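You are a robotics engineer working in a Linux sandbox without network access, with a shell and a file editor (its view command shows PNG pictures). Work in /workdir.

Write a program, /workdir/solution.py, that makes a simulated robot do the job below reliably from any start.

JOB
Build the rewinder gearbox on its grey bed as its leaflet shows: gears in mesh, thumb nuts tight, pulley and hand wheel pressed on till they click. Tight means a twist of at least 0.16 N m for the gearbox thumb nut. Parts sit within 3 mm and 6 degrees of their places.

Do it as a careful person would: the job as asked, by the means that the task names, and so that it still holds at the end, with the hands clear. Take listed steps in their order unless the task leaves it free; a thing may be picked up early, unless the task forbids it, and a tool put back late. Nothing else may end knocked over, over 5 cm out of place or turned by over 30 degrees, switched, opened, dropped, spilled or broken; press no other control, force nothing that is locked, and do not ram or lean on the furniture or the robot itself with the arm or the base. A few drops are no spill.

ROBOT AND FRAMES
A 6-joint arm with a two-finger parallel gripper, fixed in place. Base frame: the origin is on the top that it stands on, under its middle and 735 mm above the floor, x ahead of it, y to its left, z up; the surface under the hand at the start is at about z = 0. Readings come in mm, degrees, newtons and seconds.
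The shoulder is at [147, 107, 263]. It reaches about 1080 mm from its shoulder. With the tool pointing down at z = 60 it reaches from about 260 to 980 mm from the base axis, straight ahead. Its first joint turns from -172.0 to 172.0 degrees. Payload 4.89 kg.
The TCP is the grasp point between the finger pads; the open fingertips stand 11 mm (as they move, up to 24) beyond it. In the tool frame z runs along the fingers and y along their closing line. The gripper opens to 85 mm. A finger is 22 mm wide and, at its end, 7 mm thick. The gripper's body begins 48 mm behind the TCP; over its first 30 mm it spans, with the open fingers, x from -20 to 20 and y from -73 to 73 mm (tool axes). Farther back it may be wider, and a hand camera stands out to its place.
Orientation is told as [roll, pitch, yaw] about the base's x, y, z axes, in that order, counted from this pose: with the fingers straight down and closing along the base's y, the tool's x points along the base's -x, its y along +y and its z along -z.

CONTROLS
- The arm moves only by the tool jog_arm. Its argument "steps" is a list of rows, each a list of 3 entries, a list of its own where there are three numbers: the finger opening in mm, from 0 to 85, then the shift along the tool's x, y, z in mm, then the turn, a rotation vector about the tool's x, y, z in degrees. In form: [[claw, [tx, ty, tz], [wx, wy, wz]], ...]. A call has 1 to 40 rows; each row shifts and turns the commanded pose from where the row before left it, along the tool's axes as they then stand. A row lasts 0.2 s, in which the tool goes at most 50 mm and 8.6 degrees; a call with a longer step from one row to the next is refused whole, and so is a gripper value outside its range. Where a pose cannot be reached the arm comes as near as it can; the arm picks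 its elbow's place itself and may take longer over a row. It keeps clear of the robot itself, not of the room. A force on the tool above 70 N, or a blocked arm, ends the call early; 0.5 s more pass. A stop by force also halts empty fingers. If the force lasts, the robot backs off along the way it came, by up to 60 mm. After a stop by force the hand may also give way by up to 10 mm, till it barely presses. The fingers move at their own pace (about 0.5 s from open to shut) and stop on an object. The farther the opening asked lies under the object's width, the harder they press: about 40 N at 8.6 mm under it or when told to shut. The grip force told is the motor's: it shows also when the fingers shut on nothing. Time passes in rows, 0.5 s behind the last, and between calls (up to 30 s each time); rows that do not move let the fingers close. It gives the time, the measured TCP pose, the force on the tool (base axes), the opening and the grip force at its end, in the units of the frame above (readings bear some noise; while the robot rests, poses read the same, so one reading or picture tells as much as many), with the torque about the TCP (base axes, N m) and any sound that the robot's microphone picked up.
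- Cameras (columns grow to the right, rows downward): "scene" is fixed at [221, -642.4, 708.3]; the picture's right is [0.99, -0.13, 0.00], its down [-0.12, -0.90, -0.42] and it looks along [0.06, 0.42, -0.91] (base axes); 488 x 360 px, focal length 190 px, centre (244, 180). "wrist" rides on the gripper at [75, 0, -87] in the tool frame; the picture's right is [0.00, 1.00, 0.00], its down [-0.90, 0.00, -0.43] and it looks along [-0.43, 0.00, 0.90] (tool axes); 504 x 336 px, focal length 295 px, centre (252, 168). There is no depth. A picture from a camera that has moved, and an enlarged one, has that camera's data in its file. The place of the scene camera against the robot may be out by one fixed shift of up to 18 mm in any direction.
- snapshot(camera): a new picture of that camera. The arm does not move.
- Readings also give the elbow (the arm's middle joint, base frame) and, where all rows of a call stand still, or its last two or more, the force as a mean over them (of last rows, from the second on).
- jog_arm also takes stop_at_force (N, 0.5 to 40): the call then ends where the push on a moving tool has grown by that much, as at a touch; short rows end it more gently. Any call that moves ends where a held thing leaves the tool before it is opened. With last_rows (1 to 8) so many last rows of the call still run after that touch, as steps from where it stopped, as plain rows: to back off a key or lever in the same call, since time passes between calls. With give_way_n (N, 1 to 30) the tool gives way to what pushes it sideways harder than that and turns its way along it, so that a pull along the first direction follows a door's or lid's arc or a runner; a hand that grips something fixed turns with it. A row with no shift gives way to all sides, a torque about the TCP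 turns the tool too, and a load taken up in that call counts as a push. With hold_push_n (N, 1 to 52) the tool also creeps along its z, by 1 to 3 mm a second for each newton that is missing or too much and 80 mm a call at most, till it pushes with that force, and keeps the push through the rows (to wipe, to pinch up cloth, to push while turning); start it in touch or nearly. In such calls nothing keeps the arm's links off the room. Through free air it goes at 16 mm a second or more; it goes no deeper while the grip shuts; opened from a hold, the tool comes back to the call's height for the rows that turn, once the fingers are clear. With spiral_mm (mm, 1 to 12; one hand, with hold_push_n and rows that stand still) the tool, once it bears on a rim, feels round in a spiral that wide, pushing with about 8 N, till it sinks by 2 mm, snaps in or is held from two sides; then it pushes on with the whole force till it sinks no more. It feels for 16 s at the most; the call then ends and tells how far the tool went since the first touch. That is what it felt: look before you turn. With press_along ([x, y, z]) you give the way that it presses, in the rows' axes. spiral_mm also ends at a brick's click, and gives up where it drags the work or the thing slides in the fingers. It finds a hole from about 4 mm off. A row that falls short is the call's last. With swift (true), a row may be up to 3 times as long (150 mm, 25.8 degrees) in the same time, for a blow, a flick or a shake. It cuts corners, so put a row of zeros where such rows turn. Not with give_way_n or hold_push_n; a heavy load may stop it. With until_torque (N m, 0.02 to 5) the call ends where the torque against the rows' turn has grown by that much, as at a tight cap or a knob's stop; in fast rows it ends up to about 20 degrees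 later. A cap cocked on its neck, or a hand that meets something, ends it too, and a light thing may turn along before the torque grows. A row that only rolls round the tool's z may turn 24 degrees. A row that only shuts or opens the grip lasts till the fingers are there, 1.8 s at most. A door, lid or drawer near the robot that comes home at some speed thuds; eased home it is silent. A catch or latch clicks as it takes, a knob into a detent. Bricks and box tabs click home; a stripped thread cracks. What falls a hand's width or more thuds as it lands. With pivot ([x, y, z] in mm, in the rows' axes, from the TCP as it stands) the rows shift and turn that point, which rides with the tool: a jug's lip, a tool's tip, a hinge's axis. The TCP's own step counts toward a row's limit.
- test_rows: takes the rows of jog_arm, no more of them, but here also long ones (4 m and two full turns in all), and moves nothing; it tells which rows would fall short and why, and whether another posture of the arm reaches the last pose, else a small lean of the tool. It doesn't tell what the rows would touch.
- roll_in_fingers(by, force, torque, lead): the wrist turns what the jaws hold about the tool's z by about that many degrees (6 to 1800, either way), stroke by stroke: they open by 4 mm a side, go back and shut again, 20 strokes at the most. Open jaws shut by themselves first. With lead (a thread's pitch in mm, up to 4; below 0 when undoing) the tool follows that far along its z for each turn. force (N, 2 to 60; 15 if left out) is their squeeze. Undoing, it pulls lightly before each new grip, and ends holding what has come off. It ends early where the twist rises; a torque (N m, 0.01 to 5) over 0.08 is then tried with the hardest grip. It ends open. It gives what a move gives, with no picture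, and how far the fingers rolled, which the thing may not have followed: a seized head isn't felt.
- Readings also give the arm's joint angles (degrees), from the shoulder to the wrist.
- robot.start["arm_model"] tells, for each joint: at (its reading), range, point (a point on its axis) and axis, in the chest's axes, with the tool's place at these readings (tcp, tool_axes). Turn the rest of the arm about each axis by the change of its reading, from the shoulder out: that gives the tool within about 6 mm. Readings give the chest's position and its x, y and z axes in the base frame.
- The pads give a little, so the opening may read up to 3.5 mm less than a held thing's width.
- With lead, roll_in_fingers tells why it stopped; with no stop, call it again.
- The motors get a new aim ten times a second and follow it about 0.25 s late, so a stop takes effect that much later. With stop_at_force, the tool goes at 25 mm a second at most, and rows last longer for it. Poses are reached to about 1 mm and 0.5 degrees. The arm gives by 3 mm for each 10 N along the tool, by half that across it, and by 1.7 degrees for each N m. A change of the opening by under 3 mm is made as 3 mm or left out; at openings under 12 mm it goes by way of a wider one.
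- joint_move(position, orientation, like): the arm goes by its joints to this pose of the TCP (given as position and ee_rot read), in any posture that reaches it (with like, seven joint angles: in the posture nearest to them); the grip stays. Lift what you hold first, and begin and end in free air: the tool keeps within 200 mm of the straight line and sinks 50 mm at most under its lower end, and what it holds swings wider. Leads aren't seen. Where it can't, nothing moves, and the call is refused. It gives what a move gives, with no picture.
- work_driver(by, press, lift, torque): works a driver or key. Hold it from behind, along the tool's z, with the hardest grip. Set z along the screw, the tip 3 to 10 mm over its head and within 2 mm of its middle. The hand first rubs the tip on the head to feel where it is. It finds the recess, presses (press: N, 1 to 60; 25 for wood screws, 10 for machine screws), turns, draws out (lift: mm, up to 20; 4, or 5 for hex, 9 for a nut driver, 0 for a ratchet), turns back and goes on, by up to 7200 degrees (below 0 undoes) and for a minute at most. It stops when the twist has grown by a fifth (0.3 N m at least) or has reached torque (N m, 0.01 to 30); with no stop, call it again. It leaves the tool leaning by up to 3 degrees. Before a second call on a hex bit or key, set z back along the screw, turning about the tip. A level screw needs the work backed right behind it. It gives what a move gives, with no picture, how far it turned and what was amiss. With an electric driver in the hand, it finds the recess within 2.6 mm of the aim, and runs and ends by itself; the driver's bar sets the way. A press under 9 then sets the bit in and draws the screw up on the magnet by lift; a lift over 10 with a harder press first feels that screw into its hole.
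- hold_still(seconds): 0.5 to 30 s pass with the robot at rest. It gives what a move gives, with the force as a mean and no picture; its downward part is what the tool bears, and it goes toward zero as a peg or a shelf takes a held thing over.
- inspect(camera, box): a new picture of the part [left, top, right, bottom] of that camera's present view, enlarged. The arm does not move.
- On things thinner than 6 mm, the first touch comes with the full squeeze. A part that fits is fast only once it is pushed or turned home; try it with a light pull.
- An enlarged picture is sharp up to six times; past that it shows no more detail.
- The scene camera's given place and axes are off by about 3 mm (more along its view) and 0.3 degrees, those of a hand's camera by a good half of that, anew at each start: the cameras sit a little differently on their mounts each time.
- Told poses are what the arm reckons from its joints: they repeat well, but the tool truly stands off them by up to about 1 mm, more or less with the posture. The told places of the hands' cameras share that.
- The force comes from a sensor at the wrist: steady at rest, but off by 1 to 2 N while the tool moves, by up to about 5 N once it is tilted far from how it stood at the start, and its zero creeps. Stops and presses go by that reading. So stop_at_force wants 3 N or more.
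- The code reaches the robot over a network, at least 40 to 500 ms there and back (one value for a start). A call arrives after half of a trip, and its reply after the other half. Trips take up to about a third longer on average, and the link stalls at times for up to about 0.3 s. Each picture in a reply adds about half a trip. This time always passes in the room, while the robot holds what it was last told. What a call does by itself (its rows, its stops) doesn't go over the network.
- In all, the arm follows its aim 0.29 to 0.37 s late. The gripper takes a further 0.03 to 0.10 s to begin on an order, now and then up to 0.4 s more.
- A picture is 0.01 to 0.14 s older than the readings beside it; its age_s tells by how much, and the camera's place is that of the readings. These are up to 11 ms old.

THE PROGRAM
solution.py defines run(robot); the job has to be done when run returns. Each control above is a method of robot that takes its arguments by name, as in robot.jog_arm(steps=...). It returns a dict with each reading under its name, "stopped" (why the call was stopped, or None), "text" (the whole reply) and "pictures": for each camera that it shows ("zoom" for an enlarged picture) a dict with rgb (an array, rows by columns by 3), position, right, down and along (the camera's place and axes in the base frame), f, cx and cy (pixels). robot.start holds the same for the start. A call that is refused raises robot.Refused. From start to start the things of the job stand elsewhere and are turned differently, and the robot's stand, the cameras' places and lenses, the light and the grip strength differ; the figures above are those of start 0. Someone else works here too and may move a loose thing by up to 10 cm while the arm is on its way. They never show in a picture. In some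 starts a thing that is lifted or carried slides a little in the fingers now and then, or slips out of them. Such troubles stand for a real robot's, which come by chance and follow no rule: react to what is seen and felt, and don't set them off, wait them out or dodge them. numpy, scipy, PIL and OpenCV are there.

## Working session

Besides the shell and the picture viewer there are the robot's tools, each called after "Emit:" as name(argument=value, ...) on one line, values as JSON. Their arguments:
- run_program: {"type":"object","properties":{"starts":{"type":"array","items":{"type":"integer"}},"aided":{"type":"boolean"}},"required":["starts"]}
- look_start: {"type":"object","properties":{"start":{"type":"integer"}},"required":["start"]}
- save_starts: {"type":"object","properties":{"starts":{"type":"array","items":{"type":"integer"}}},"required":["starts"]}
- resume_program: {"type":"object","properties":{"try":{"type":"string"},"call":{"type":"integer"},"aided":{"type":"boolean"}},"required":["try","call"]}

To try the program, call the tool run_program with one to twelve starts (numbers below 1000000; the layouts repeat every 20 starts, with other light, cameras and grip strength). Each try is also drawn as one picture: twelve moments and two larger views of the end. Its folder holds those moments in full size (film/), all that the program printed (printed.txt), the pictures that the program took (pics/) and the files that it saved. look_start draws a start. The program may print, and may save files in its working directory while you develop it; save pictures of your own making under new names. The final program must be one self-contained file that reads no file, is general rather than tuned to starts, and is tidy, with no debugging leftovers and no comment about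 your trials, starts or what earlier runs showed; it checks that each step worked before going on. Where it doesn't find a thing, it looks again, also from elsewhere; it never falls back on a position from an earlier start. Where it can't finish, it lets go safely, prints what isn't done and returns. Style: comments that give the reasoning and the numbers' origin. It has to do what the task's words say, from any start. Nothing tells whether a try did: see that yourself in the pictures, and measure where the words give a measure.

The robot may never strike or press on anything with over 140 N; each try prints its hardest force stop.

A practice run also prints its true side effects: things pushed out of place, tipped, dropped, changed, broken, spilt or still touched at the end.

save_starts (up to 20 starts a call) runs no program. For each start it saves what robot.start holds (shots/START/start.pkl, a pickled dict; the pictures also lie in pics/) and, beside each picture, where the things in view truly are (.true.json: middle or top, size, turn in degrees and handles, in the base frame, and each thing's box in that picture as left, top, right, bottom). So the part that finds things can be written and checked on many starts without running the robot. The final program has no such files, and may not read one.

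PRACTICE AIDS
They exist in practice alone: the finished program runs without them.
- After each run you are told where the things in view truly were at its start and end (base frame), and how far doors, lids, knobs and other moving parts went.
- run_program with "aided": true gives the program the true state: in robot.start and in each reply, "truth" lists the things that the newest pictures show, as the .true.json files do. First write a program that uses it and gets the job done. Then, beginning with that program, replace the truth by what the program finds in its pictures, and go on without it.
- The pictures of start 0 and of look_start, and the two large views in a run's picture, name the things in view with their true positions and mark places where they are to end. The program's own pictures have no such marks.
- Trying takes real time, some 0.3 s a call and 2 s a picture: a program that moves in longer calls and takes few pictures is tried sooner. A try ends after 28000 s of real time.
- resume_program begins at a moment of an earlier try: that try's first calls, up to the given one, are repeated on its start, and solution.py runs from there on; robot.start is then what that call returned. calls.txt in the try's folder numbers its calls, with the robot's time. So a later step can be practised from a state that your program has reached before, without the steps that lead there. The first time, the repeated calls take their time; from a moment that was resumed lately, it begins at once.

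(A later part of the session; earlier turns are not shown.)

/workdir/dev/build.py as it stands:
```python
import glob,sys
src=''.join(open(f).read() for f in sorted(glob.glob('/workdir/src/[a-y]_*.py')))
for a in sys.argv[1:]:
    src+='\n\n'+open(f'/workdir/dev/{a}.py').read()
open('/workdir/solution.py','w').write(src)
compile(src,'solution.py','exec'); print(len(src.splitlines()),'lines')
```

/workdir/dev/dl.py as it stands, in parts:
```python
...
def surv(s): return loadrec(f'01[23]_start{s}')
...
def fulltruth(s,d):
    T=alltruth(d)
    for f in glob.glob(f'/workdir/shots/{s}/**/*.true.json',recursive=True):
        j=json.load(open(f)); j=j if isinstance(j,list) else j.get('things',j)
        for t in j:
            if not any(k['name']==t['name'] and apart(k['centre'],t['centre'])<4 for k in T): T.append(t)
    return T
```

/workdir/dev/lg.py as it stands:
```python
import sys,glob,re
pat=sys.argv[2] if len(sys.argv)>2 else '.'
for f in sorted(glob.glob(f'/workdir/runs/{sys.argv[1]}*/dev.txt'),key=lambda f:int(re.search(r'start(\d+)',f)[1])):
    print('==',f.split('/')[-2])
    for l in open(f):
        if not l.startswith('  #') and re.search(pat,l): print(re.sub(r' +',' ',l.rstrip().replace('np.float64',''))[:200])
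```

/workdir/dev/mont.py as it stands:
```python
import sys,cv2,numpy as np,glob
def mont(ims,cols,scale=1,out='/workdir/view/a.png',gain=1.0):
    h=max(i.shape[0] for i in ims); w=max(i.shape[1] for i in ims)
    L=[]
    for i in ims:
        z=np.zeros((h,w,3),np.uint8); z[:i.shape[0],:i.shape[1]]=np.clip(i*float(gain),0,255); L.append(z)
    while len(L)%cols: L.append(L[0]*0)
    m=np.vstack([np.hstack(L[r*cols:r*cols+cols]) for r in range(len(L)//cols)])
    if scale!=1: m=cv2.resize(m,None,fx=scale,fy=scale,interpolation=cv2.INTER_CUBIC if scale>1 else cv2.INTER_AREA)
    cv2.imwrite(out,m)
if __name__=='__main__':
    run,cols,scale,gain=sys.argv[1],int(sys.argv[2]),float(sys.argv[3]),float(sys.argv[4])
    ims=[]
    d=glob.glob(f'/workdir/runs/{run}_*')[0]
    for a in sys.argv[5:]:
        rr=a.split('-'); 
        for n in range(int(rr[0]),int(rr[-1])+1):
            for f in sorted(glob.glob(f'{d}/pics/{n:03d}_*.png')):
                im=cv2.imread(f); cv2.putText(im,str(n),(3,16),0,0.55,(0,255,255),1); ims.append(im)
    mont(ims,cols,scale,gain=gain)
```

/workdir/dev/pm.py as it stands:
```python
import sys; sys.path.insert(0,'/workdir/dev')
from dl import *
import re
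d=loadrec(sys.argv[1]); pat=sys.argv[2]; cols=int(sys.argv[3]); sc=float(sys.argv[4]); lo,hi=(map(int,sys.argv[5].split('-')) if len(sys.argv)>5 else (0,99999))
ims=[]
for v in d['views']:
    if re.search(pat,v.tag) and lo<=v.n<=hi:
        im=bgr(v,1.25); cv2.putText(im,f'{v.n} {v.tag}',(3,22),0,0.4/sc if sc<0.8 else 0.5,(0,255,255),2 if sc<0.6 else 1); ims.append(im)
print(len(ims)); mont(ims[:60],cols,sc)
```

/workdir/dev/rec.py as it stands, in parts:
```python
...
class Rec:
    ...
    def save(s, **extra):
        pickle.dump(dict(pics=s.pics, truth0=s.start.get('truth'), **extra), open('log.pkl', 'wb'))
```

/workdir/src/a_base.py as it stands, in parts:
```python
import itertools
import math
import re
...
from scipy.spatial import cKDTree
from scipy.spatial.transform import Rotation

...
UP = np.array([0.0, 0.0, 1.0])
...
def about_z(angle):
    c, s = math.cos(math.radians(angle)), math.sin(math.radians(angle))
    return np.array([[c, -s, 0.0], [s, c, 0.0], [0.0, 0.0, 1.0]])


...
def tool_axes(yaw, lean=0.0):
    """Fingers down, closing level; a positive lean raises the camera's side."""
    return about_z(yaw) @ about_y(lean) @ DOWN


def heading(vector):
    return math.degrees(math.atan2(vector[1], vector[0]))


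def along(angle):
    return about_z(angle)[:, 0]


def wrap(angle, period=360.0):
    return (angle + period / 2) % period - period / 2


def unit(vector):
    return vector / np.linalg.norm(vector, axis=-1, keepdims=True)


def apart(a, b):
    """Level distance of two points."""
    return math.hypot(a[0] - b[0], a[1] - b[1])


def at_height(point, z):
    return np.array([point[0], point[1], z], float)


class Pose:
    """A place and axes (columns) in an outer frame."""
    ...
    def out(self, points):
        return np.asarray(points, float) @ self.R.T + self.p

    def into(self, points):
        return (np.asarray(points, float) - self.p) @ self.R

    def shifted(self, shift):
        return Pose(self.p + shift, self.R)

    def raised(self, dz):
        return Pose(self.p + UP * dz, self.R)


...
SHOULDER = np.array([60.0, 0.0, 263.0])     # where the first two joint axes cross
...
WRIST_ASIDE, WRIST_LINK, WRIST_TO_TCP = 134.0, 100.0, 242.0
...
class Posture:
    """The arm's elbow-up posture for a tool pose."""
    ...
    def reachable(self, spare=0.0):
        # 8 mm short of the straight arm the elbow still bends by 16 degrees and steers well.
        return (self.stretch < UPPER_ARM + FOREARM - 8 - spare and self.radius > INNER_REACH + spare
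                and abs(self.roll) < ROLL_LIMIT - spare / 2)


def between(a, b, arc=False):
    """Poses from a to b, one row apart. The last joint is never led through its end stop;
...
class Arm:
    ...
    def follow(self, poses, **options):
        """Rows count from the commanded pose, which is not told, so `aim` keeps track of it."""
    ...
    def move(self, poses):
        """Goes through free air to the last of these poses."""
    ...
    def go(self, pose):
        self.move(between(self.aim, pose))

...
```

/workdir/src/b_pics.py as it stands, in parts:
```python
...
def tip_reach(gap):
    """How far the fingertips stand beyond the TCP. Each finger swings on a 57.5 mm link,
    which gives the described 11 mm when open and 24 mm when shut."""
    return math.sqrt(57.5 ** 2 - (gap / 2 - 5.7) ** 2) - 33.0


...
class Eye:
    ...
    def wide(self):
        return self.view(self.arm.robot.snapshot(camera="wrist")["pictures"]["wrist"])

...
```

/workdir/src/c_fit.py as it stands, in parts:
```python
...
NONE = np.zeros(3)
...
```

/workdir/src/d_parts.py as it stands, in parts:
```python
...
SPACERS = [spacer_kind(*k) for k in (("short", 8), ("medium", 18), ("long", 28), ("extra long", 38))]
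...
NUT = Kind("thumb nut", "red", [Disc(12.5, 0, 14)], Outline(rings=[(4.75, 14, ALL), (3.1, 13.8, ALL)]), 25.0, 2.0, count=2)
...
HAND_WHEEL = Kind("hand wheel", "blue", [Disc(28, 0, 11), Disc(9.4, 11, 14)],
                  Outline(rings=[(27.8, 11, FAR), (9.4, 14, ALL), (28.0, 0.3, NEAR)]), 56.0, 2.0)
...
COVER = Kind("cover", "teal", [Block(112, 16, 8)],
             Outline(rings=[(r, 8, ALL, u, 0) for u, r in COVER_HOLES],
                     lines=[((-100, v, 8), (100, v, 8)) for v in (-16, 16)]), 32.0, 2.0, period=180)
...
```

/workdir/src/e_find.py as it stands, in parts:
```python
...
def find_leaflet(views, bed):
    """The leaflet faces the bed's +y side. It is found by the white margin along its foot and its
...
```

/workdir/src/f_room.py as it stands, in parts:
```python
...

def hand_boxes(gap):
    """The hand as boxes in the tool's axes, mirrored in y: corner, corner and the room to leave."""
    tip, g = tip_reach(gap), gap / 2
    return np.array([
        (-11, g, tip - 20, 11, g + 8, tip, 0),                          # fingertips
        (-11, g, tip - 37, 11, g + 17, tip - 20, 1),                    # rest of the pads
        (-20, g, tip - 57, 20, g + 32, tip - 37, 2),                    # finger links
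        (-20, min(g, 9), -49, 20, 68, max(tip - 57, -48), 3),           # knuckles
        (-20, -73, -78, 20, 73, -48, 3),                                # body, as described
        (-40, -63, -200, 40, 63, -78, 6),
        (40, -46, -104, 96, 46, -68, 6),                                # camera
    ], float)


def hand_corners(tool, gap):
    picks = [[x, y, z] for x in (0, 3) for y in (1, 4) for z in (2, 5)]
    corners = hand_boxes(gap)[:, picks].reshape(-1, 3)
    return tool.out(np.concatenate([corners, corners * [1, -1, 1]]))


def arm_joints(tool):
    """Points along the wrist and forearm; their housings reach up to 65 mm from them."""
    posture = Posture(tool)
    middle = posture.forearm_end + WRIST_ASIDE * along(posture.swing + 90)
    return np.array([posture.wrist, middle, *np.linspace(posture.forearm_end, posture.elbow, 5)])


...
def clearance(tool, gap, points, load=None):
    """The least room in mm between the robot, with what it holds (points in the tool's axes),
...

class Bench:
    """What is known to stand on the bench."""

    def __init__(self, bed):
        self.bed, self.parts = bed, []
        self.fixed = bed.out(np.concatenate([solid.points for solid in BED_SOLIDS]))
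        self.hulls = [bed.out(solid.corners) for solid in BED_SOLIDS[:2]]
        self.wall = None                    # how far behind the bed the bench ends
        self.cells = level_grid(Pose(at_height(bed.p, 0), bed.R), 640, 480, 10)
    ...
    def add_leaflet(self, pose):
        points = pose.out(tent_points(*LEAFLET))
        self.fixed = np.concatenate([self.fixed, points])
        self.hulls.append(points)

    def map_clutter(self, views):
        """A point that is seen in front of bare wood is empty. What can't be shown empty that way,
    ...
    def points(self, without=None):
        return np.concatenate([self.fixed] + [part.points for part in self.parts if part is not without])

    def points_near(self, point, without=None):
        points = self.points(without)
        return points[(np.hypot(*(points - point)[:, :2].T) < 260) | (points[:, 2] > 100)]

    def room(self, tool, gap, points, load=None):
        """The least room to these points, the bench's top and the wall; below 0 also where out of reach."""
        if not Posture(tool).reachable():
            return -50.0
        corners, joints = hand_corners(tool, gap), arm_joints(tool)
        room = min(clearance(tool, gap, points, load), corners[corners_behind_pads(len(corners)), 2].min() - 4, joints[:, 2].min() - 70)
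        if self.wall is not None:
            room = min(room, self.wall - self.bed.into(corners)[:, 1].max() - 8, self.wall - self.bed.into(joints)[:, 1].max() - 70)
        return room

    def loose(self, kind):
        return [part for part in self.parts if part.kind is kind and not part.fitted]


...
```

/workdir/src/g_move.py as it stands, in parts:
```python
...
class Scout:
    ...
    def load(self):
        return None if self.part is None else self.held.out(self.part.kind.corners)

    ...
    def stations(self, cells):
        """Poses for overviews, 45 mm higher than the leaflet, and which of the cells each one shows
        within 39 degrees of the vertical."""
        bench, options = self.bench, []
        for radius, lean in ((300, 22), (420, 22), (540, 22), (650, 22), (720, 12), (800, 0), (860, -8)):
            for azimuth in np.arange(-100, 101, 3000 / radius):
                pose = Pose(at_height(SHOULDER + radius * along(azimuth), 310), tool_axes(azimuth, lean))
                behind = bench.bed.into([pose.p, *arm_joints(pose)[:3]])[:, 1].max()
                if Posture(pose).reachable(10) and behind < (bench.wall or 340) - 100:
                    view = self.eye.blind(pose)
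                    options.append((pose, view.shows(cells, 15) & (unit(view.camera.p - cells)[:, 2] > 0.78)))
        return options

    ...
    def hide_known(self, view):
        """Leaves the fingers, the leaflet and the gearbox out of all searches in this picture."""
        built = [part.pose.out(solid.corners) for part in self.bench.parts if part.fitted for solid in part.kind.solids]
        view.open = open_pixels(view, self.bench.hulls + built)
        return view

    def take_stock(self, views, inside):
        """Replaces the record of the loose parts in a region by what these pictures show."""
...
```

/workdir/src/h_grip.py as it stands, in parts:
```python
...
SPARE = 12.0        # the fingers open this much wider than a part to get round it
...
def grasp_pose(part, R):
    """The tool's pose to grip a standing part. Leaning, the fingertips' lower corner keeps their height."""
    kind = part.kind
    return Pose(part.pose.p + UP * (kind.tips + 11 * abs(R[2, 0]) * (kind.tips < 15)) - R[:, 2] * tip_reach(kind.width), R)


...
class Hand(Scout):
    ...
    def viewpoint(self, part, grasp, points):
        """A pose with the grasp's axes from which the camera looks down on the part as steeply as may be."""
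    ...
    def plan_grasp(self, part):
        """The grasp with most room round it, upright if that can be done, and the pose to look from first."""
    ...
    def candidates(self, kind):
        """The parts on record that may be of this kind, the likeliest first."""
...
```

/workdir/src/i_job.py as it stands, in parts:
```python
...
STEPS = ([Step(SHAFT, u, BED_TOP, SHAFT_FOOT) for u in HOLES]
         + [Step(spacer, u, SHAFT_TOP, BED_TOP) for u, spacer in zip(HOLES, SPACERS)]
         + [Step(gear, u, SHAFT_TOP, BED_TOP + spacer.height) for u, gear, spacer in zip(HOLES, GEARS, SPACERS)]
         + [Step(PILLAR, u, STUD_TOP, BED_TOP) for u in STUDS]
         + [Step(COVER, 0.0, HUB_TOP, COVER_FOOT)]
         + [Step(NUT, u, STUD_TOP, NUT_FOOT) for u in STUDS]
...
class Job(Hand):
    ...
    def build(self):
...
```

Emit:
run_program(starts=[0], aided=true)

```text
start 0: the program ran to its end; ended at 602 s after 383 calls; force stops 0; side effects: none; picture: runs/019_start0/film.png
truly, at the start (base frame, mm): purple gear wheel middle [677.0, -606.0, 31.0], turned 49.0 degrees; green gear wheel middle [337.0, -111.0, 10.0], turned -48.0 degrees; yellow gear wheel middle [763.0, -530.0, 10.0], turned 40.0 degrees; steel shaft middle [504.0, -245.0, 40.0], turned -17.0 degrees; orange gear wheel middle [384.0, -25.0, 16.0], turned -109.0 degrees; cover pillar middle [683.0, -460.0, 25.0], turned -88.0 degrees; cover pillar middle [540.0, -615.0, 25.0], turned 13.0 degrees; gearbox cover middle [409.0, -528.0, 4.0], turned -70.0 degrees; gearbox thumb nut middle [478.0, -443.0, 7.0], turned 23.0 degrees; gearbox thumb nut middle [875.0, -353.0, 7.0], turned -139.0 degrees; belt pulley middle [619.0, -326.0, 7.0], turned 21.0 degrees; hand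 wheel middle [599.0, -676.0, 19.0], turned 119.0 degrees; gearbox leaflet middle [686.0, -181.0, 133.0], turned -44.0 degrees; shaft rack middle [455.0, -230.0, 10.0], turned -17.0 degrees
truly, at the end (base frame, mm): purple gear wheel middle [484.0, -336.0, 61.0], turned 40.0 degrees; steel shaft middle [535.0, -387.0, 42.0], turned -13.0 degrees; green gear wheel middle [510.0, -362.0, 50.0], turned -41.0 degrees; steel shaft middle [510.0, -362.0, 42.0], turned -13.0 degrees; yellow gear wheel middle [535.0, -387.0, 60.0], turned 41.0 degrees; orange gear wheel middle [561.0, -413.0, 76.0], turned -134.0 degrees; cover pillar middle [452.0, -304.0, 47.0], turned -104.0 degrees; gearbox cover middle [522.0, -374.0, 75.0], turned -45.0 degrees; gearbox thumb nut middle [452.0, -304.0, 86.0], turned -41.0 degrees; gearbox thumb nut middle [875.0, -353.0, 7.0], turned -139.0 degrees; belt pulley middle [619.0, -326.0, 7.0], turned 21.0 degrees; hand wheel middle [599.0, -676.0, 19.0], turned 119.0 degrees; shaft rack middle [454.0, -230.0, 10.0], turned -17.0 degrees; gearbox leaflet middle [686.0, -181.0, 133.0], turned -44.0 degrees
truly, parts that move: brown flat box lid flap turns from 90 (shut) to 0 (open) degrees: 0 at the start, 0 to 0 on the way, 0 at the end; brown flat box right lid wing turns from 90 (shut) to 0 (open) degrees: 0 at the start, 0 to 0 on the way, 0 at the end
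NoWay("the fingers can't get round the thumb nut")
```

```bash
cd /workdir && python dev/lg.py 019 "BED|PICK|PUT|hold|foot|seen|ROLL|STRANGE|MISS|SLIP|NO GRIP" | cut -c1-130 | awk '/^PICK/{printf "\n"} {printf "%s |", $0}'; grep roll_in runs/019_start0/dev.txt | cut -c1-400
```

```text
== 019_start0 |BED [ 523.05 -373.76 0.26] -45.12020036860899 [('pulle', (0.8)), ('hand ', (0.8)), ('cover', (0.8)), ('orang', (0.76)), ('green',  |
PICK shaft [ 505.4 -244.43 4.26] lean 0 yaw -48 |PUT shaft -54.0 (9.96253432433979, (299.879799631391), (19.18583671577068)) | hold [ 0.3 -0.34 -0.82] [ 0. -0.24 -0. ] 0.73 0.86 | foot [-0.2 0.03 1.08] F [ 0.21 -0.07 0.7 ] | seen [-0.15 -0. 0. ] 0.63 [([0.0, -0.0, 36.0], 0)] |
PICK shaft [ 472.98 -234.19 4.26] lean 0 yaw -48 |PUT shaft -18.0 (9.964934527240105, (-45.12020036860899), (19.84595755807169)) | hold [-0.07 -0.24 -0.98] [-0. -0.45 -0. ] 0.75 0.82 | foot [ 0.04 -0.69 0.88] F [0.28 0.28 1.3 ] | seen [-0.35 -0.12 0. ] 0.62 [([0.0, -1.0, 36.0], 0)] |
PICK shaft [ 440.56 -223.95 4.26] lean 0 yaw -48 |PUT shaft 18.0 (9.966970440550547, (-45.12020036860899), (19.904243670653155)) | hold [ 0.71 0.15 -0.98] [ 0. -0.19 -0. ] 0.75 0.89 | foot [-0.07 0.11 0.96] F [-0.5 0.35 1. ] | seen [-0.08 -0.24 0. ] 0.63 [([1.0, -0.0, 36.0], 0)] |
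PICK shaft [ 408.14 -213.7 4.26] lean 0 yaw -48 |PUT shaft 54.0 (9.968935026937851, (-45.12020036860899), (19.953187725916454)) | hold [ 0.51 0.03 -0.32] [-0. 0.05 0. ] 0.75 0.89 | foot [0.24 0.37 0.82] F [0.21 0.07 0.7 ] | seen [-0.44 -0.12 0. ] 0.65 [([1.0, -1.0, 36.0], 0)] |
PICK short spacer [ 400.78 -369.18 0.26] lean 0 yaw -67 |PUT short spacer -54.0 ((2.8845356855589794), (299.879799631391), (2.921956789426673)) | hold [-0.37 -0.26 0.25] [-0. 0.86 0. ] 0.5 0.72 | foot [ 0.41 -0.46 -0.23] F [0.35 0.21 0.5 ] | seen [-0.46 -0.12 0. ] 0.56 [([0.0, -0.0, 4.0], 0)] |
PICK medium spacer [ 275.44 -354.61 0.26] lean 0 yaw -77 |PUT medium spacer -18.0 ((2.3090412728223124), (-45.12020036860899), (2.3441378321568784)) | hold [-0.23 -0.26 0.26] [-0. 0.47 0. ] 0.5 0.69 | foot [ 0.56 0.08 -0.43] F [0.71 0.14 0.9 ] | seen [0.17 0.41 0. ] 0.55 [([1.0, -0.0, 9.0], 0)] |
PICK long spacer [ 155.68 -458.42 0.26] lean 0 yaw -91 |PUT long spacer 18.0 ((5.833418960018253), (299.879799631391), (5.875398991468916)) | hold [-0.56 -0.24 0.83] [-0. 0.8 0. ] 0.52 0.83 | foot [ 0.04 -0.39 -1.15] F [ 0.5 -0.35 0.7 ] | seen [-0.45 0.34 0. ] 0.57 [([-0.0, -1.0, 14.0], 0)] |
PICK extra long spacer [205.93 -75.38 0.26] lean 30 yaw -50 | hold [ 0.89 -0.3 -1.32] [ 0. -0.16 -0. ] 0.5 0.77 |
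PICK extra long spacer [ 318.43 -182.96 0.26] lean 0 yaw -60 |PUT extra long spacer 54.0 ((7.505362953075894), (299.879799631391), (7.5492466376194045)) | hold [-0.51 -0.32 1.18] [-0. 0.83 -0. ] 0.55 0.8 | foot [ 0.25 0.01 -1.33] F [ 0.43 -0.71 1.3 ] | seen [-0.24 -0. 0. ] 0.6 [([-0.0, -0.0, 19.0], 0)] |
PICK purple gear [ 677.35 -606.06 0.26] lean 0 yaw -52 |PUT purple gear -54.0 ((9.011719819362646), (299.879799631391), (9.049246637619435)) | hold [-0.1 -0.37 -0.15] [ 0. -0.02 -0. ] 0.58 0.65 | foot [ 0.13 -0.15 -0.68] F [ 0.92 -0.35 1.2 ] | seen [-0.72 -0. 0. ] 0.54 [([0.0, -0.0, 31.0], 0)] |
PICK green gear [ 337.96 -108.68 0.26] lean 0 yaw -49 |PUT green gear -18.0 (9.96493743149682, (-45.12020036860899), (13.262166835615135)) | hold [-0.99 -0.14 0.83] [ 0. 0.47 -0. ] 0.69 0.94 | foot [ 0.05 -0.02 -1.52] F [-1.06 0.21 6.5 ] | seen [-0.69 0.38 0. ] 0.4 [([-0.0, -0.0, 10.0], 0)] |
PICK yellow gear [ 765.35 -529.23 0.26] lean 0 yaw -45 |PUT yellow gear 18.0 (9.967010954679235, (-45.12020036860899), (13.806725219003729)) | hold [-0.7 -0.3 1.49] [-0. 0.74 0. ] 0.71 0.96 | foot [ 0.3 0.11 -0.95] F [0.42 0. 1.1 ] | seen [ 3.44 -0.38 0. ] 0.57 [([1.0, -0.0, 10.0], 0)] |
PICK orange gear [385.33 -23.53 0.26] lean 0 yaw -29 |PUT orange gear 54.0 ((9.00539676357507), (299.879799631391), (9.049246637619412)) | hold [ 0.2 -0.23 0.22] [-0. 0.44 0. ] 0.64 0.67 | foot [ 1.46 -0.4 7.93] F [ 1.98 -0.28 -1.2 ] | foot [ 1.65 -0.21 0.03] F [ 1.7 -0.14 8.3 ] | seen [-0.09 -0.1 0. ] 0.57 [([1.0, -1.0, 16.0], 0)] |
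PICK pillar [ 683.54 -458.79 0.26] lean 0 yaw -43 |PUT pillar -100.0 (9.966112116212225, (299.879799631391), (10.03693497821456)) | hold [-0.12 -0.22 0.76] [0. 0.85 0. ] 0.58 0.83 | foot [ 0.81 -0.35 -0.9 ] F [ 0.64 -0.64 1.1 ] | seen [ 0.52 -0.35 0. ] 0.51 [([0.0, -1.0, 25.0], 0)] |
PICK pillar [ 540.3 -613.87 0.26] lean 0 yaw -66 |PUT pillar 100.0 (9.970966951472628, (-45.12020036860899), (10.016434313895154)) | hold [-0.7 -0.14 1.96] [ 0. 0.85 -0. ] 0.66 0.95 | foot [ 0.43 -0.11 -0.14] F [ 1.13 -0.14 0.5 ] | seen [0.35 0.12 0. ] 0.52 [([1.0, -1.0, 25.0], 0)] |
PICK cover [ 409.56 -525.79 0.26] lean 0 yaw -70 |PUT cover 0.0 ((9.702429978049677), (-45.12020036860899), (9.736455765863601)) | hold [-0.05 -0.24 0.59] [ 0. 0.25 -0. ] 0.67 0.92 | foot [-0.29 0.08 -1.03] F [0.56 0.43 4.4 ] | seen [0. 0. 0.] 0.56 [([0.0, -0.0, 4.0], 0)] |
PICK thumb nut [ 479.76 -441.31 0.26] lean 0 yaw 27 |PUT thumb nut -100.0 ((3.4853133861538437), (-45.12020036860899), (3.526458027426277)) | hold [-0.18 -0.74 -0.56] [-0. -0.88 0. ] 0.51 0.31 | foot [ 0.79 -0.89 -1.73] F [ 0.64 -0.35 0.9 ] | ROLL None 80.69756780529056 | ROLL None 77.79781406255094 | ROLL the twist at the wrist rose to the torque asked for 77.4765903319442 | seen [-0.19 -0.19 0. ] 0.6 [([0.0, -1.0, 7.0], 0)] |  #378 roll_in_fingers 0r {'by': 1800, 'force': 15, 'torque': 0.24, 'lead': 1.0} t=513 p=[452.2, -303.3, 106.7] rot=[-0.7, -0.6, 154.6] F=[0.6, -0.6, 0.1] T=[0.09, 0.09, -0.01] gap=37.4/0.0  mean force=[0.46, -0.57, 0.15] fingers rolled=1060.0 strokes=7
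  #379 roll_in_fingers 0r {'by': 1800, 'force': 15, 'torque': 0.24, 'lead': 1.0} t=575 p=[452.2, -303.1, 103.8] rot=[-0.8, -0.5, 154.9] F=[0.1, -0.8, 0.0] T=[0.11, 0.02, 0.0] gap=37.4/0.1  mean force=[0.04, -0.78, -0.09] fingers rolled=900.0 strokes=6
  #380 roll_in_fingers 0r {'by': 1800, 'force': 15, 'torque': 0.24, 'lead': 1.0} t=600 p=[452.3, -303.0, 103.5] rot=[-0.4, 0.8, -146.2] F=[0.1, -0.9, -0.7] T=[0.14, 0.03, 0.0] gap=37.4/0.1 the twist at the wrist rose to the torque asked for mean force=[0.13, -0.91, -0.61] fingers rolled=127.0 strokes=3
```

```bash
cd /workdir
cat > dev/plan.py <<'E'
import sys,time; sys.path.insert(0,'/workdir/dev')
from dl import *
def log(*a): pass
def mkjob(s):
    d=surv(s); bed=Pose(at_height(d['bed'].p,0),d['bed'].R); V=[v for v in d['views'] if v.tag=='survey']
    if s==19: bed=bed@Pose([36,0,0])
    j=Job.__new__(Job); j.eye=d['eye']; j.bench=Bench(bed); j.part=None; j.misses=[]
    class A: claw=85.; aim=pose=V[-1].tool
    j.arm=A(); j.can_stand=lambda p: True
    j.bench.add_leaflet(find_leaflet([j.hide_known(v) for v in V],bed)[1])
    j.take_stock(V,lambda p: apart(p, SHOULDER) < 1060 and (np.abs(bed.into(p)[:2]) < [620, 440]).all()); j.bench.map_clutter(V)
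    return j
if __name__=='__main__':
  for s in map(int,sys.argv[1:]):
    j=mkjob(s); B=j.bench; out=f'{s}: n={len(B.parts)}'; t0=time.time()
    for st in STEPS:
        c=j.candidates(st.kind)
        if not c: out+=f' NONE {st.kind.name}'; continue
        part=c[0]
        try:
            g,look=j.plan_grasp(part); pts=B.points_near(part.pose.p,part)
            room=min(B.room(g.raised(dz),part.kind.width+SPARE,pts) for dz in (0,15,35,60,90)); lean=round(math.degrees(math.asin(g.R[2,0])))
            if lean or room<4: out+=f' | {st.kind.name[:7]} {B.bed.into(part.pose.p)[:2].round()} r{apart(g.p,SHOULDER):.0f} l{lean} c{room:.0f}'
        except NoWay: out+=f' | FAIL {st.kind.name} {B.bed.into(part.pose.p)[:2].round()} r{apart(part.pose.p,SHOULDER):.0f}'
        part.fitted=True; part.pose=B.bed@Pose([st.u,0,st.seat])
    print(out,f't{time.time()-t0:.0f}',flush=True)
E
python dev/plan.py 0 1 2 3 4 5 6 7 8 9 > /tmp/o1 & python dev/plan.py 10 11 12 13 14 15 16 17 18 19 > /tmp/o2; wait; cat /tmp/o1 /tmp/o2
```

```text
0: n=21 | extra l [-434.  -14.] r177 l30 c34 | FAIL thumb nut [233. 268.] r889 t2
1: n=21 | extra l [-341.  -82.] r286 l10 c40 | thumb n [272. 115.] r920 l-10 c10 | pulley [-24.  83.] r640 l0 c2 | FAIL hand wheel [333. 231.] r1026 t2
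2: n=21 | shaft [-325.   43.] r291 l10 c34 | purple  [330. -38.] r918 l-10 c40 | yellow  [281. 200.] r911 l20 c5 | orange  [-407.   30.] r215 l20 c36 | thumb n [ 334. -137.] r924 l-10 c34 t2
3: n=21 | orange  [-370.  -34.] r260 l10 c40 | pillar [316. -46.] r912 l-10 c40 | hand wh [263. 176.] r916 l-10 c13 t2
4: n=21 | extra l [-318. -136.] r278 l10 c24 | purple  [351.  19.] r948 l-10 c40 | yellow  [296. 214.] r943 l-10 c11 | orange  [-385. -142.] r216 l20 c40 | hand wh [337. -80.] r926 l-10 c36 t2
5: n=21 | orange  [-361.  -50.] r246 l20 c40 | thumb n [304. 150.] r930 l-10 c12 | pulley [377.  19.] r970 l-20 c21 | hand wh [326. -60.] r916 l-10 c36 t2
6: n=20 | yellow  [355. -54.] r961 l-20 c15 | pillar [292. -44.] r906 l-10 c33 | pulley [327.  96.] r979 l-20 c29 t2
7: n=21 | orange  [-381.   -5.] r225 l20 c40 | thumb n [-80.  76.] r533 l10 c10 | pulley [367. -77.] r952 l-20 c29 t3
8: n=21 | short s [-383.  -74.] r220 l20 c14 | long sp [-353.  -22.] r260 l10 c37 t2
9: n=23 | short s [-111.   47.] r713 l20 c3 | long sp [-257.  155.] r888 l-10 c9 | pillar [271. 215.] r567 l-10 c13 | pulley [ 367. -165.] r205 l30 c18 | hand wh [390. -87.] r249 l10 c36 t3
10: n=20 t2
11: n=20 | short s [-330. -166.] r284 l10 c33 | pillar [308.  73.] r954 l-20 c10 | pillar [285.  14.] r915 l-10 c40 | hand wh [308. -84.] r914 l-10 c36 t2
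12: n=21 | purple  [311. 102.] r925 l-10 c40 | orange  [-333.  -51.] r271 l10 c40 | pillar [ 354. -130.] r943 l-10 c39 | thumb n [378. -63.] r964 l-20 c31 t2
13: n=20 | pulley [309.  -1.] r934 l-10 c33 t2
14: n=21 | purple  [ 397. -207.] r981 l-20 c40 | orange  [-414. -183.] r190 l30 c36 | pillar [347. -26.] r953 l-10 c33 t2
15: n=23 | medium  [-408.  -41.] r946 l-10 c24 | FAIL extra long spacer [-183.  273.] r899 t2
16: n=23 | orange  [-400.   26.] r956 l-20 c40 | FAIL cover [-80. -75.] r629 t2
17: n=20 | extra l [-329. -180.] r279 l10 c40 | pillar [ 321. -194.] r911 l-10 c40 | pulley [336.  17.] r961 l-20 c29 t2
18: n=21 | green g [-364.   61.] r290 l10 c40 | yellow  [371. -28.] r959 l-20 c39 | pulley [ 385. -234.] r977 l-20 c29 t2
19: n=22 | shaft [-340.   13.] r290 l10 c34 | short s [-291. -114.] r255 l10 c28 | pillar [ 41. -47.] r588 l0 c3 | pulley [305. 183.] r914 l-10 c12 t2
```

```bash
cd /workdir && cat > /tmp/t5.py <<'E'
import sys; sys.path.insert(0,'/workdir/dev')
from plan import *
for s,kind,idx in ((0,NUT,1),(1,HAND_WHEEL,0),(15,SPACERS[3],0),(16,COVER,0)):
    j=mkjob(s); B=j.bench; n=0
    for st in STEPS:
        part=j.candidates(st.kind)[0]
        if st.kind is kind and n==idx: break
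        n+=st.kind is kind
        part.fitted=True; part.pose=B.bed@Pose([st.u,0,st.seat])
    pts=B.points_near(part.pose.p,part); lf=B.bed.into(B.hulls[-1]); print(s,kind.name,B.bed.into(part.pose.p),'leaflet',lf.min(0),lf.max(0),'wall',B.wall,'robot',B.bed.into(SHOULDER)); R=[]
    for yaw in heading(part.pose.R[:,0])+np.arange(0,360,kind.period or 10):
        for lean in (0,10,-10,20,-20,30,-30,40,-40):
            g=grasp_pose(part,tool_axes(yaw,lean)); gap=kind.width+SPARE
            if not Posture(g).reachable(4): continue
            rs=[B.room(g.raised(dz),gap,pts) for dz in (0,15,35,60,90)]
            c=hand_corners(g,gap); jo=arm_joints(g)
            R.append((round(min(rs),1),round(wrap(yaw)),lean,np.round(rs).tolist(),'clear',round(clearance(g,gap,pts)),'joints',round(np.linalg.norm(pts[:,None]-jo,axis=2).min()-70),'wall',round(B.wall-B.bed.into(c)[:,1].max()-8),round(B.wall-B.bed.into(jo)[:,1].max()-70),j.viewpoint(part,g,pts) is not None))
    for r in sorted(R,reverse=True)[:4]: print('  ',str(r).replace('np.float64',''))
    if kind is COVER: print([(k.kind.name,(part.pose.into(k.pose.p)).round()) for k in B.parts if apart(k.pose.p,part.pose.p)<130 and not k.fitted])
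E
python /tmp/t5.py
```

```text
0 thumb nut [233.12 268.25   0.  ] leaflet [-233.64  155.79    0.  ] [189.64 355.09 265.  ] wall 385.0000000000001 robot [-591.51  -64.93  263.  ]
   ((-11.9), 62, -40, [-10.0, -12.0, -11.0, -9.0, -6.0], 'clear', -10, 'joints', 68, 'wall', 93, 210, True)
   ((-11.9), -118, 40, [-10.0, -12.0, -11.0, -9.0, -6.0], 'clear', -10, 'joints', 68, 'wall', 81, 210, True)
   ((-12.8), 72, -20, [-8.0, -8.0, -10.0, -13.0, -10.0], 'clear', -8, 'joints', 11, 'wall', 77, 127, False)
   ((-14.9), 62, -30, [-9.0, -11.0, -15.0, -14.0, -6.0], 'clear', -9, 'joints', 43, 'wall', 92, 174, False)
1 hand wheel [332.71 231.24   0.  ] leaflet [-191.99  146.38    0.  ] [235.99 356.51 265.  ] wall 385.00000000000006 robot [-592.95 -210.71  263.  ]
   ((-11.2), 10, -40, [-11.0, -8.0, -4.0, -5.0, -2.0], 'clear', -11, 'joints', 64, 'wall', 116, 222, False)
   ((-11.2), -170, 40, [-11.0, -8.0, -4.0, -5.0, -2.0], 'clear', -11, 'joints', 64, 'wall', 106, 222, True)
   ((-23.6), 0, -40, [-24.0, -20.0, -16.0, -10.0, -4.0], 'clear', -24, 'joints', 45, 'wall', 107, 203, False)
   ((-23.6), -180, 40, [-24.0, -20.0, -16.0, -10.0, -4.0], 'clear', -24, 'joints', 45, 'wall', 101, 203, False)
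15 extra long spacer [-183.06  273.33    0.  ] leaflet [-153.44  122.09    0.  ] [271.44 325.02 265.  ] wall 375.00000000000006 robot [ 504.68 -305.32  263.  ]
   ((-26.7), 76, 40, [-27.0, -21.0, -19.0, -20.0, -16.0], 'clear', -27, 'joints', -27, 'wall', 69, 152, False)
   ((-26.7), -104, -40, [-27.0, -21.0, -19.0, -20.0, -16.0], 'clear', -27, 'joints', -27, 'wall', 81, 152, False)
   ((-27.5), 36, 10, [-28.0, -22.0, -17.0, -13.0, -18.0], 'clear', -28, 'joints', -28, 'wall', 11, 37, False)
   ((-27.5), -144, -10, [-28.0, -18.0, -10.0, -13.0, -18.0], 'clear', -28, 'joints', -28, 'wall', 30, 37, False)
16 cover [-80.12 -75.34   0.  ] leaflet [-216.44  144.98    0.  ] [208.44 347.91 265.  ] wall 385.00000000000006 robot [ 505.94 -304.77  263.  ]
   ((-3.2), 175, 30, [-3.0, -3.0, 3.0, 16.0, 34.0], 'clear', -3, 'joints', 86, 'wall', 381, 361, True)
   ((-3.2), -5, -30, [-3.0, -3.0, 3.0, 16.0, 34.0], 'clear', -3, 'joints', 86, 'wall', 381, 361, False)
   ((-4.0), 175, 0, [-4.0, -4.0, 1.0, 16.0, 38.0], 'clear', -4, 'joints', 107, 'wall', 378, 334, True)
   ((-4.0), -5, 0, [-4.0, -4.0, 1.0, 16.0, 38.0], 'clear', -4, 'joints', 107, 'wall', 378, 334, True)
[('cover', array([0., 0., 0.]))]
```

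```bash
cd /workdir && cat > dev/z_t.py <<'E'
def run(robot):
    robot = Rec(robot); j = Job(robot); arm = j.arm
    bed = Pose([564.7, -304.9, 0], about_z(180))
    P = np.array([747.8, -578.2, 0]) 
    try:
        arm.go(Pose(at_height(arm.aim.p, 330), arm.aim.R))
        arm.claw = 27.
        R = tool_axes(-130, 0)
        arm.move(between(arm.aim, Pose([700, -520, 330], R), True))
        arm.go(Pose([730, -560, 200], R)); robot.tag = 'w'
        j.eye.wide(); log([t for t in robot.seen[-1] if 'leaflet' in t['name'] or 'extra' in t['name']])
        P = np.array([t['centre'] for t in robot.seen[-1] if 'extra' in t['name']][0])
        arm.go(Pose(at_height(P, 130), R))
        for z in (100, 80, 70, 60, 50, 45, 40):
            why = arm.follow(between(arm.aim, Pose(at_height(P, z), R)), stop_at_force=10)
            r = robot.inspect(camera='scene', box=[300, 60, 488, 200])
            log(z, why, arm.pose.p, arm.force, [(t['centre'], t['yaw'], t['tilt']) for t in robot.seen[-1] if 'leaflet' in t['name']])
        arm.go(Pose(at_height(P, 130), R))
    except Exception as e:
        print(repr(e)); log(traceback.format_exc())
    robot.save()
E
python - <<'E'
import sys; sys.path.insert(0,'/workdir/dev')
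from dl import *
d=surv(15); T=fulltruth(15,d); print(d['bed'].p,heading(d['bed'].R[:,0])); print([t for t in T if 'leaflet' in t['name'] or 'extra' in t['name']])
E
python dev/build.py rec z_t
```

```text
[ 564.79 -305.12    1.55] -179.9778322248134
[{'name': 'gearbox leaflet', 'centre': [505.0, -528.0, 133.0], 'size': [420.0, 193.0, 265.0], 'yaw': 179.0, 'tilt': 0, 'foot_top_z': [0.0, 265.0]}, {'name': 'extra long gear spacer', 'centre': [748.0, -577.0, 19.0], 'size': [15.0, 15.0, 38.0], 'yaw': -123.0, 'tilt': 0, 'foot_top_z': [0.0, 38.0]}]
1576 lines
```

Emit:
look_start(start=15)

```text
clock: 0.0
position: [487.8, -393.4, 304.5]
ee_rot: [0.0, 0.0, 0.0]
contact_force: [0.0, 0.0, 0.0]
wrist_torque: [0.0, 0.0, 0.0]
finger_gap: 85.3
finger_force: 0.2
joint angles: [-55.9, 13.0, 0.0, 96.4, 109.5, 90.0, -55.9]
elbow: [120.1, -74.8, 677.1]
chest position: [-0.0, 0.0, 263.0]
chest axes: [[1.0, 0.0, 0.0], [0.0, 1.0, 0.0], [0.0, 0.0, 1.0]]
pictures: runs/020_start15/pics/000_scene.png, runs/020_start15/pics/000_wrist.png
```

View /workdir/runs/020_start15/pics/000_scene.png

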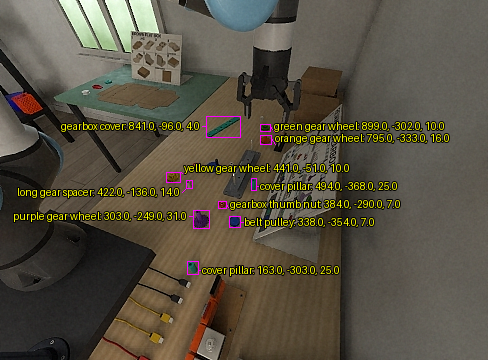

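Emit:
run_program(starts=[15], aided=true)

```text
start 15: the program ran to its end; ended at 7 s after 3 calls; force stops 1, the hardest at 70 N; side effects: none; picture: runs/021_start15/film.png
truly, at the start (base frame, mm): steel shaft middle [857.0, -411.0, 40.0], turned 177.0 degrees; short gear spacer middle [587.0, -243.0, 4.0], turned 108.0 degrees; purple gear wheel middle [303.0, -249.0, 31.0], turned 169.0 degrees; steel shaft middle [823.0, -409.0, 40.0], turned 177.0 degrees; green gear wheel middle [899.0, -302.0, 10.0], turned -81.0 degrees; steel shaft middle [789.0, -407.0, 40.0], turned 177.0 degrees; long gear spacer middle [422.0, -136.0, 14.0], turned 7.0 degrees; yellow gear wheel middle [441.0, -51.0, 10.0], turned 78.0 degrees; steel shaft middle [755.0, -406.0, 40.0], turned 177.0 degrees; orange gear wheel middle [795.0, -333.0, 16.0], turned -29.0 degrees; cover pillar middle [494.0, -368.0, 25.0], turned -92.0 degrees; cover pillar middle [163.0, -303.0, 25.0], turned 109.0 degrees; gearbox cover middle [841.0, -96.0, 4.0], turned 159.0 degrees; gearbox thumb nut middle [526.0, -106.0, 7.0], turned 162.0 degrees; gearbox thumb nut middle [384.0, -290.0, 7.0], turned -115.0 degrees; belt pulley middle [338.0, -354.0, 7.0], turned -76.0 degrees
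truly, at the end (base frame, mm): purple gear wheel middle [303.0, -249.0, 31.0], turned 169.0 degrees; green gear wheel middle [899.0, -302.0, 10.0], turned -81.0 degrees; long gear spacer middle [422.0, -136.0, 14.0], turned 7.0 degrees; yellow gear wheel middle [441.0, -51.0, 10.0], turned 78.0 degrees; extra long gear spacer middle [748.0, -577.0, 19.0], turned -123.0 degrees; orange gear wheel middle [795.0, -333.0, 16.0], turned -29.0 degrees; cover pillar middle [494.0, -368.0, 25.0], turned -92.0 degrees; cover pillar middle [163.0, -303.0, 25.0], turned 109.0 degrees; gearbox cover middle [841.0, -96.0, 4.0], turned 159.0 degrees; gearbox thumb nut middle [384.0, -290.0, 7.0], turned -115.0 degrees; belt pulley middle [338.0, -354.0, 7.0], turned -76.0 degrees; hand wheel middle [543.0, -177.0, 19.0], turned -34.0 degrees; gearbox leaflet middle [506.0, -536.0, 133.0], turned 177.0 degrees; shaft rack middle [806.0, -408.0, 10.0], turned 177.0 degrees; filament carton middle [1115.0, -535.0, 35.0], turned 178.0 degrees
Trouble('the arm was stopped: stopped in row 5: the force on the tool passed its limit at 70 N (the readings are from after the stop); the commanded pose is now the measured one')
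```

```bash
cd /workdir
python - <<'E'
s=open('/workdir/src/f_room.py').read()
a=s.index('def hand_boxes'); b=s.index('class Bench')
s=s[:a]+'''@functools.lru_cache(None)
def hand_boxes(gap):
    """The hand as boxes in the tool's axes, mirrored in y: corner, corner and the room to leave.
    The sizes are those described, and the linkage's as seen in pictures."""
    tip, g = tip_reach(gap), gap / 2
    swing = math.radians(33) - math.asin((g - 5.7) / 57.5)
    knee, heel = np.array([g + 31, tip - 51]), np.array([37 + 32 * math.cos(swing), -84 + 32 * math.sin(swing)])
    shin, calf = (2 * knee + heel) / 3, (knee + 2 * heel) / 3
    return np.array([
        (-11, g, tip - 20, 11, g + 8, tip, 0),                          # fingertips
        (-11, g, tip - 37, 11, g + 17, tip - 20, 1),                    # rest of the pads
        (-20, min(g, 9), -64, 20, g + 14, tip - 40, 1),                 # inner links
        (-14, g, knee[1], 14, knee[0], tip - 37, 2),                    # outer links, in four steps
        (-14, g, shin[1], 14, max(knee[0], shin[0]), knee[1], 2),
        (-14, g, calf[1], 14, max(shin[0], calf[0]), shin[1], 2),
        (-14, -heel[0], heel[1] - 9, 14, heel[0], calf[1], 2),
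        (-20, -42, -78, 20, 42, -48, 2),                                # body
        (-38, -42, -140, 38, 42, -78, 2),
        (38, -46, -104, 96, 46, -68, 5),                                # camera
    ], float)


def hand_corners(tool, gap, first=0):
    picks = [[x, y, z] for x in (0, 3) for y in (1, 4) for z in (2, 5)]
    corners = hand_boxes(gap)[first:, picks].reshape(-1, 3)
    return tool.out(np.concatenate([corners, corners * [1, -1, 1]]))


LINK_RADIUS = 44.0      # the wrist's links are 80 mm thick; the arm's model is good to some 4 mm


def arm_spine(tool):
    """Points along the middle of the wrist's links and the forearm, with the ends of their housings."""
    posture = Posture(tool)
    wrist, end, z = posture.wrist, posture.forearm_end, tool.R[:, 2]
    middle = end + WRIST_ASIDE * along(posture.swing + 90)
    links = ((wrist + 110 * z, wrist - 20 * z, 6), (1.1 * wrist - 0.1 * middle, 1.1 * middle - 0.1 * wrist, 6),
             (middle, 1.15 * end - 0.15 * middle, 7), (end, posture.elbow, 14))
    return np.concatenate([np.linspace(*link) for link in links])


def box_distance(q, low, high):
    """Signed distance of points to boxes."""
    d = np.maximum(low - q[:, None], q[:, None] - high)
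    return np.linalg.norm(np.maximum(d, 0), axis=2) + np.minimum(d.max(2), 0)


def clearance(tool, gap, points, load=None):
    """The least room in mm between the robot, with what it holds (points in the tool's axes),
    and the points; 30 stands for plenty."""
    room, q = 30.0, tool.into(points)
    near = q[(np.abs(q[:, 0] - 28) < 100) & (np.abs(q[:, 1]) < 105) & (np.abs(q[:, 2] + 58) < 112)]
    if len(near):
        boxes = hand_boxes(gap)
        near[:, 1] = np.abs(near[:, 1])
        room = min(room, (box_distance(near, boxes[:, :3], boxes[:, 3:6]) - boxes[:, 6]).min())
    if load is not None and len(q):
        room = min(room, box_distance(q, load.min(0), load.max(0)).min())
    spine = arm_spine(tool)
    tall = points[points[:, 2] > spine[:, 2].min() - LINK_RADIUS - 30]
    return min(room, cdist(tall, spine).min() - LINK_RADIUS) if len(tall) else room


'''+s[b:]
a=s.index('        corners, joints = hand_corners'); b=s.index('    def loose')
s=s[:a]+'''        corners, spine = hand_corners(tool, gap, 2), arm_spine(tool)
        room = min(clearance(tool, gap, points, load), corners[:, 2].min() - 2, spine[:, 2].min() - LINK_RADIUS - 10)
        if self.wall is not None:
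            behind = max(self.bed.into(corners)[:, 1].max(), self.bed.into(spine)[:, 1].max() + LINK_RADIUS)
            room = min(room, self.wall - 12 - behind)
        return room
'''
open('/workdir/src/f_room.py','w').write(s)
s=open('/workdir/src/a_base.py').read()
s=s.replace("import itertools\n","import functools\nimport itertools\n",1).replace("from scipy.spatial.transform","from scipy.spatial.distance import cdist\nfrom scipy.spatial.transform",1)
open('/workdir/src/a_base.py','w').write(s)
s=open('/workdir/src/g_move.py').read()
s=s.replace("behind = bench.bed.into([pose.p, *arm_joints(pose)[:3]])[:, 1].max()","behind = bench.bed.into([pose.p, *arm_spine(pose)[:19]])[:, 1].max()")
open('/workdir/src/g_move.py','w').write(s)
E
cat > /tmp/t5.py <<'E'
import sys; sys.path.insert(0,'/workdir/dev')
from plan import *
for s,kind,idx in ((0,NUT,1),(1,HAND_WHEEL,0),(15,SPACERS[3],0),(16,COVER,0)):
    j=mkjob(s); B=j.bench; n=0
    for st in STEPS:
        part=j.candidates(st.kind)[0]
        if st.kind is kind and n==idx: break
        n+=st.kind is kind
        part.fitted=True; part.pose=B.bed@Pose([st.u,0,st.seat])
    pts=B.points_near(part.pose.p,part); print(s,kind.name); R=[]
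    for yaw in heading(part.pose.R[:,0])+np.arange(0,360,kind.period or 4):
        for lean in range(-40,81,4):
          for dz in ((0,10) if s==15 else (0,)):
            g=grasp_pose(part,tool_axes(yaw,lean)).raised(dz); gap=kind.width+SPARE
            if not Posture(g).reachable(-2): continue
            r=B.room(g,gap,pts)
            if r>-25: R.append((round(r,1),round(wrap(yaw)),lean,dz,'spine',round(cdist(pts,arm_spine(g)).min()-44),'stretch',round(Posture(g).stretch),'roll',round(Posture(g).roll),[round(min(B.room(g.shifted(a*d),gap,pts) for d in (15,30,50,80,110))) for a in (UP,unit(UP-g.R[:,2]),-g.R[:,2])]))
    for r in sorted(R,reverse=True)[:6]: print('  ',str(r).replace('np.float64',''))
E
python /tmp/t5.py
```

```text
0 thumb nut
   ((8.2), 84, -16, 0, 'spine', 17, 'stretch', 806, 'roll', -121, [-50, -50, -50])
   ((8.2), 60, -16, 0, 'spine', 13, 'stretch', 774, 'roll', -97, [-12, -10, -11])
   ((7.7), 60, -12, 0, 'spine', 8, 'stretch', 775, 'roll', -96, [-13, -13, -9])
   ((7.0), 64, -12, 0, 'spine', 7, 'stretch', 779, 'roll', -100, [-12, -12, -10])
   ((6.9), 56, -16, 0, 'spine', 10, 'stretch', 769, 'roll', -93, [-11, -10, -10])
   ((6.3), 80, -16, 0, 'spine', 18, 'stretch', 800, 'roll', -118, [-50, -50, -50])
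1 hand wheel
   ((11.2), -172, 32, 0, 'spine', 24, 'stretch', 809, 'roll', 144, [1, -3, -6])
   ((7.9), -172, 36, 0, 'spine', 23, 'stretch', 800, 'roll', 145, [0, -6, -6])
   ((7.3), -176, 32, 0, 'spine', 18, 'stretch', 805, 'roll', 148, [3, -3, -8])
   ((4.5), -156, 48, 0, 'spine', 51, 'stretch', 807, 'roll', 130, [7, 7, 6])
   ((4.4), -156, 52, 0, 'spine', 52, 'stretch', 805, 'roll', 131, [7, 6, 6])
   ((4.2), -176, 36, 0, 'spine', 17, 'stretch', 796, 'roll', 149, [-1, -8, -7])
15 extra long spacer
   ((-2.3), 78, 56, 10, 'spine', -2, 'stretch', 735, 'roll', -128, [-10, -11, -9])
   ((-2.4), 70, 56, 10, 'spine', -2, 'stretch', 756, 'roll', -115, [-7, -4, -2])
   ((-2.8), 74, 56, 10, 'spine', -3, 'stretch', 745, 'roll', -122, [-9, -10, -7])
   ((-2.8), 74, 52, 10, 'spine', -3, 'stretch', 742, 'roll', -120, [-11, -9, -10])
   ((-2.9), 74, 60, 10, 'spine', -3, 'stretch', 750, 'roll', -124, [-10, -9, -7])
   ((-3.0), 78, 52, 10, 'spine', -3, 'stretch', 732, 'roll', -126, [-14, -6, -13])
16 cover
   ((4.4), -5, 44, 0, 'spine', 67, 'stretch', 723, 'roll', -16, [5, 5, 8])
   ((2.8), -5, 48, 0, 'spine', 71, 'stretch', 740, 'roll', -15, [5, 8, -50])
   ((2.5), 175, -40, 0, 'spine', 64, 'stretch', 704, 'roll', 162, [5, 5, 6])
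   ((2.5), -5, 40, 0, 'spine', 64, 'stretch', 704, 'roll', -18, [5, 5, 6])
   ((2.1), 175, -4, 0, 'spine', 55, 'stretch', 533, 'roll', 152, [7, 7, 6])
   ((2.1), -5, 4, 0, 'spine', 55, 'stretch', 533, 'roll', -28, [7, 7, 6])
```

```bash
cd /workdir && python dev/pm.py 019_start0 "nut|cover (over|check)|yellow gear (over|check)" 4 0.7
```

```text
9
```

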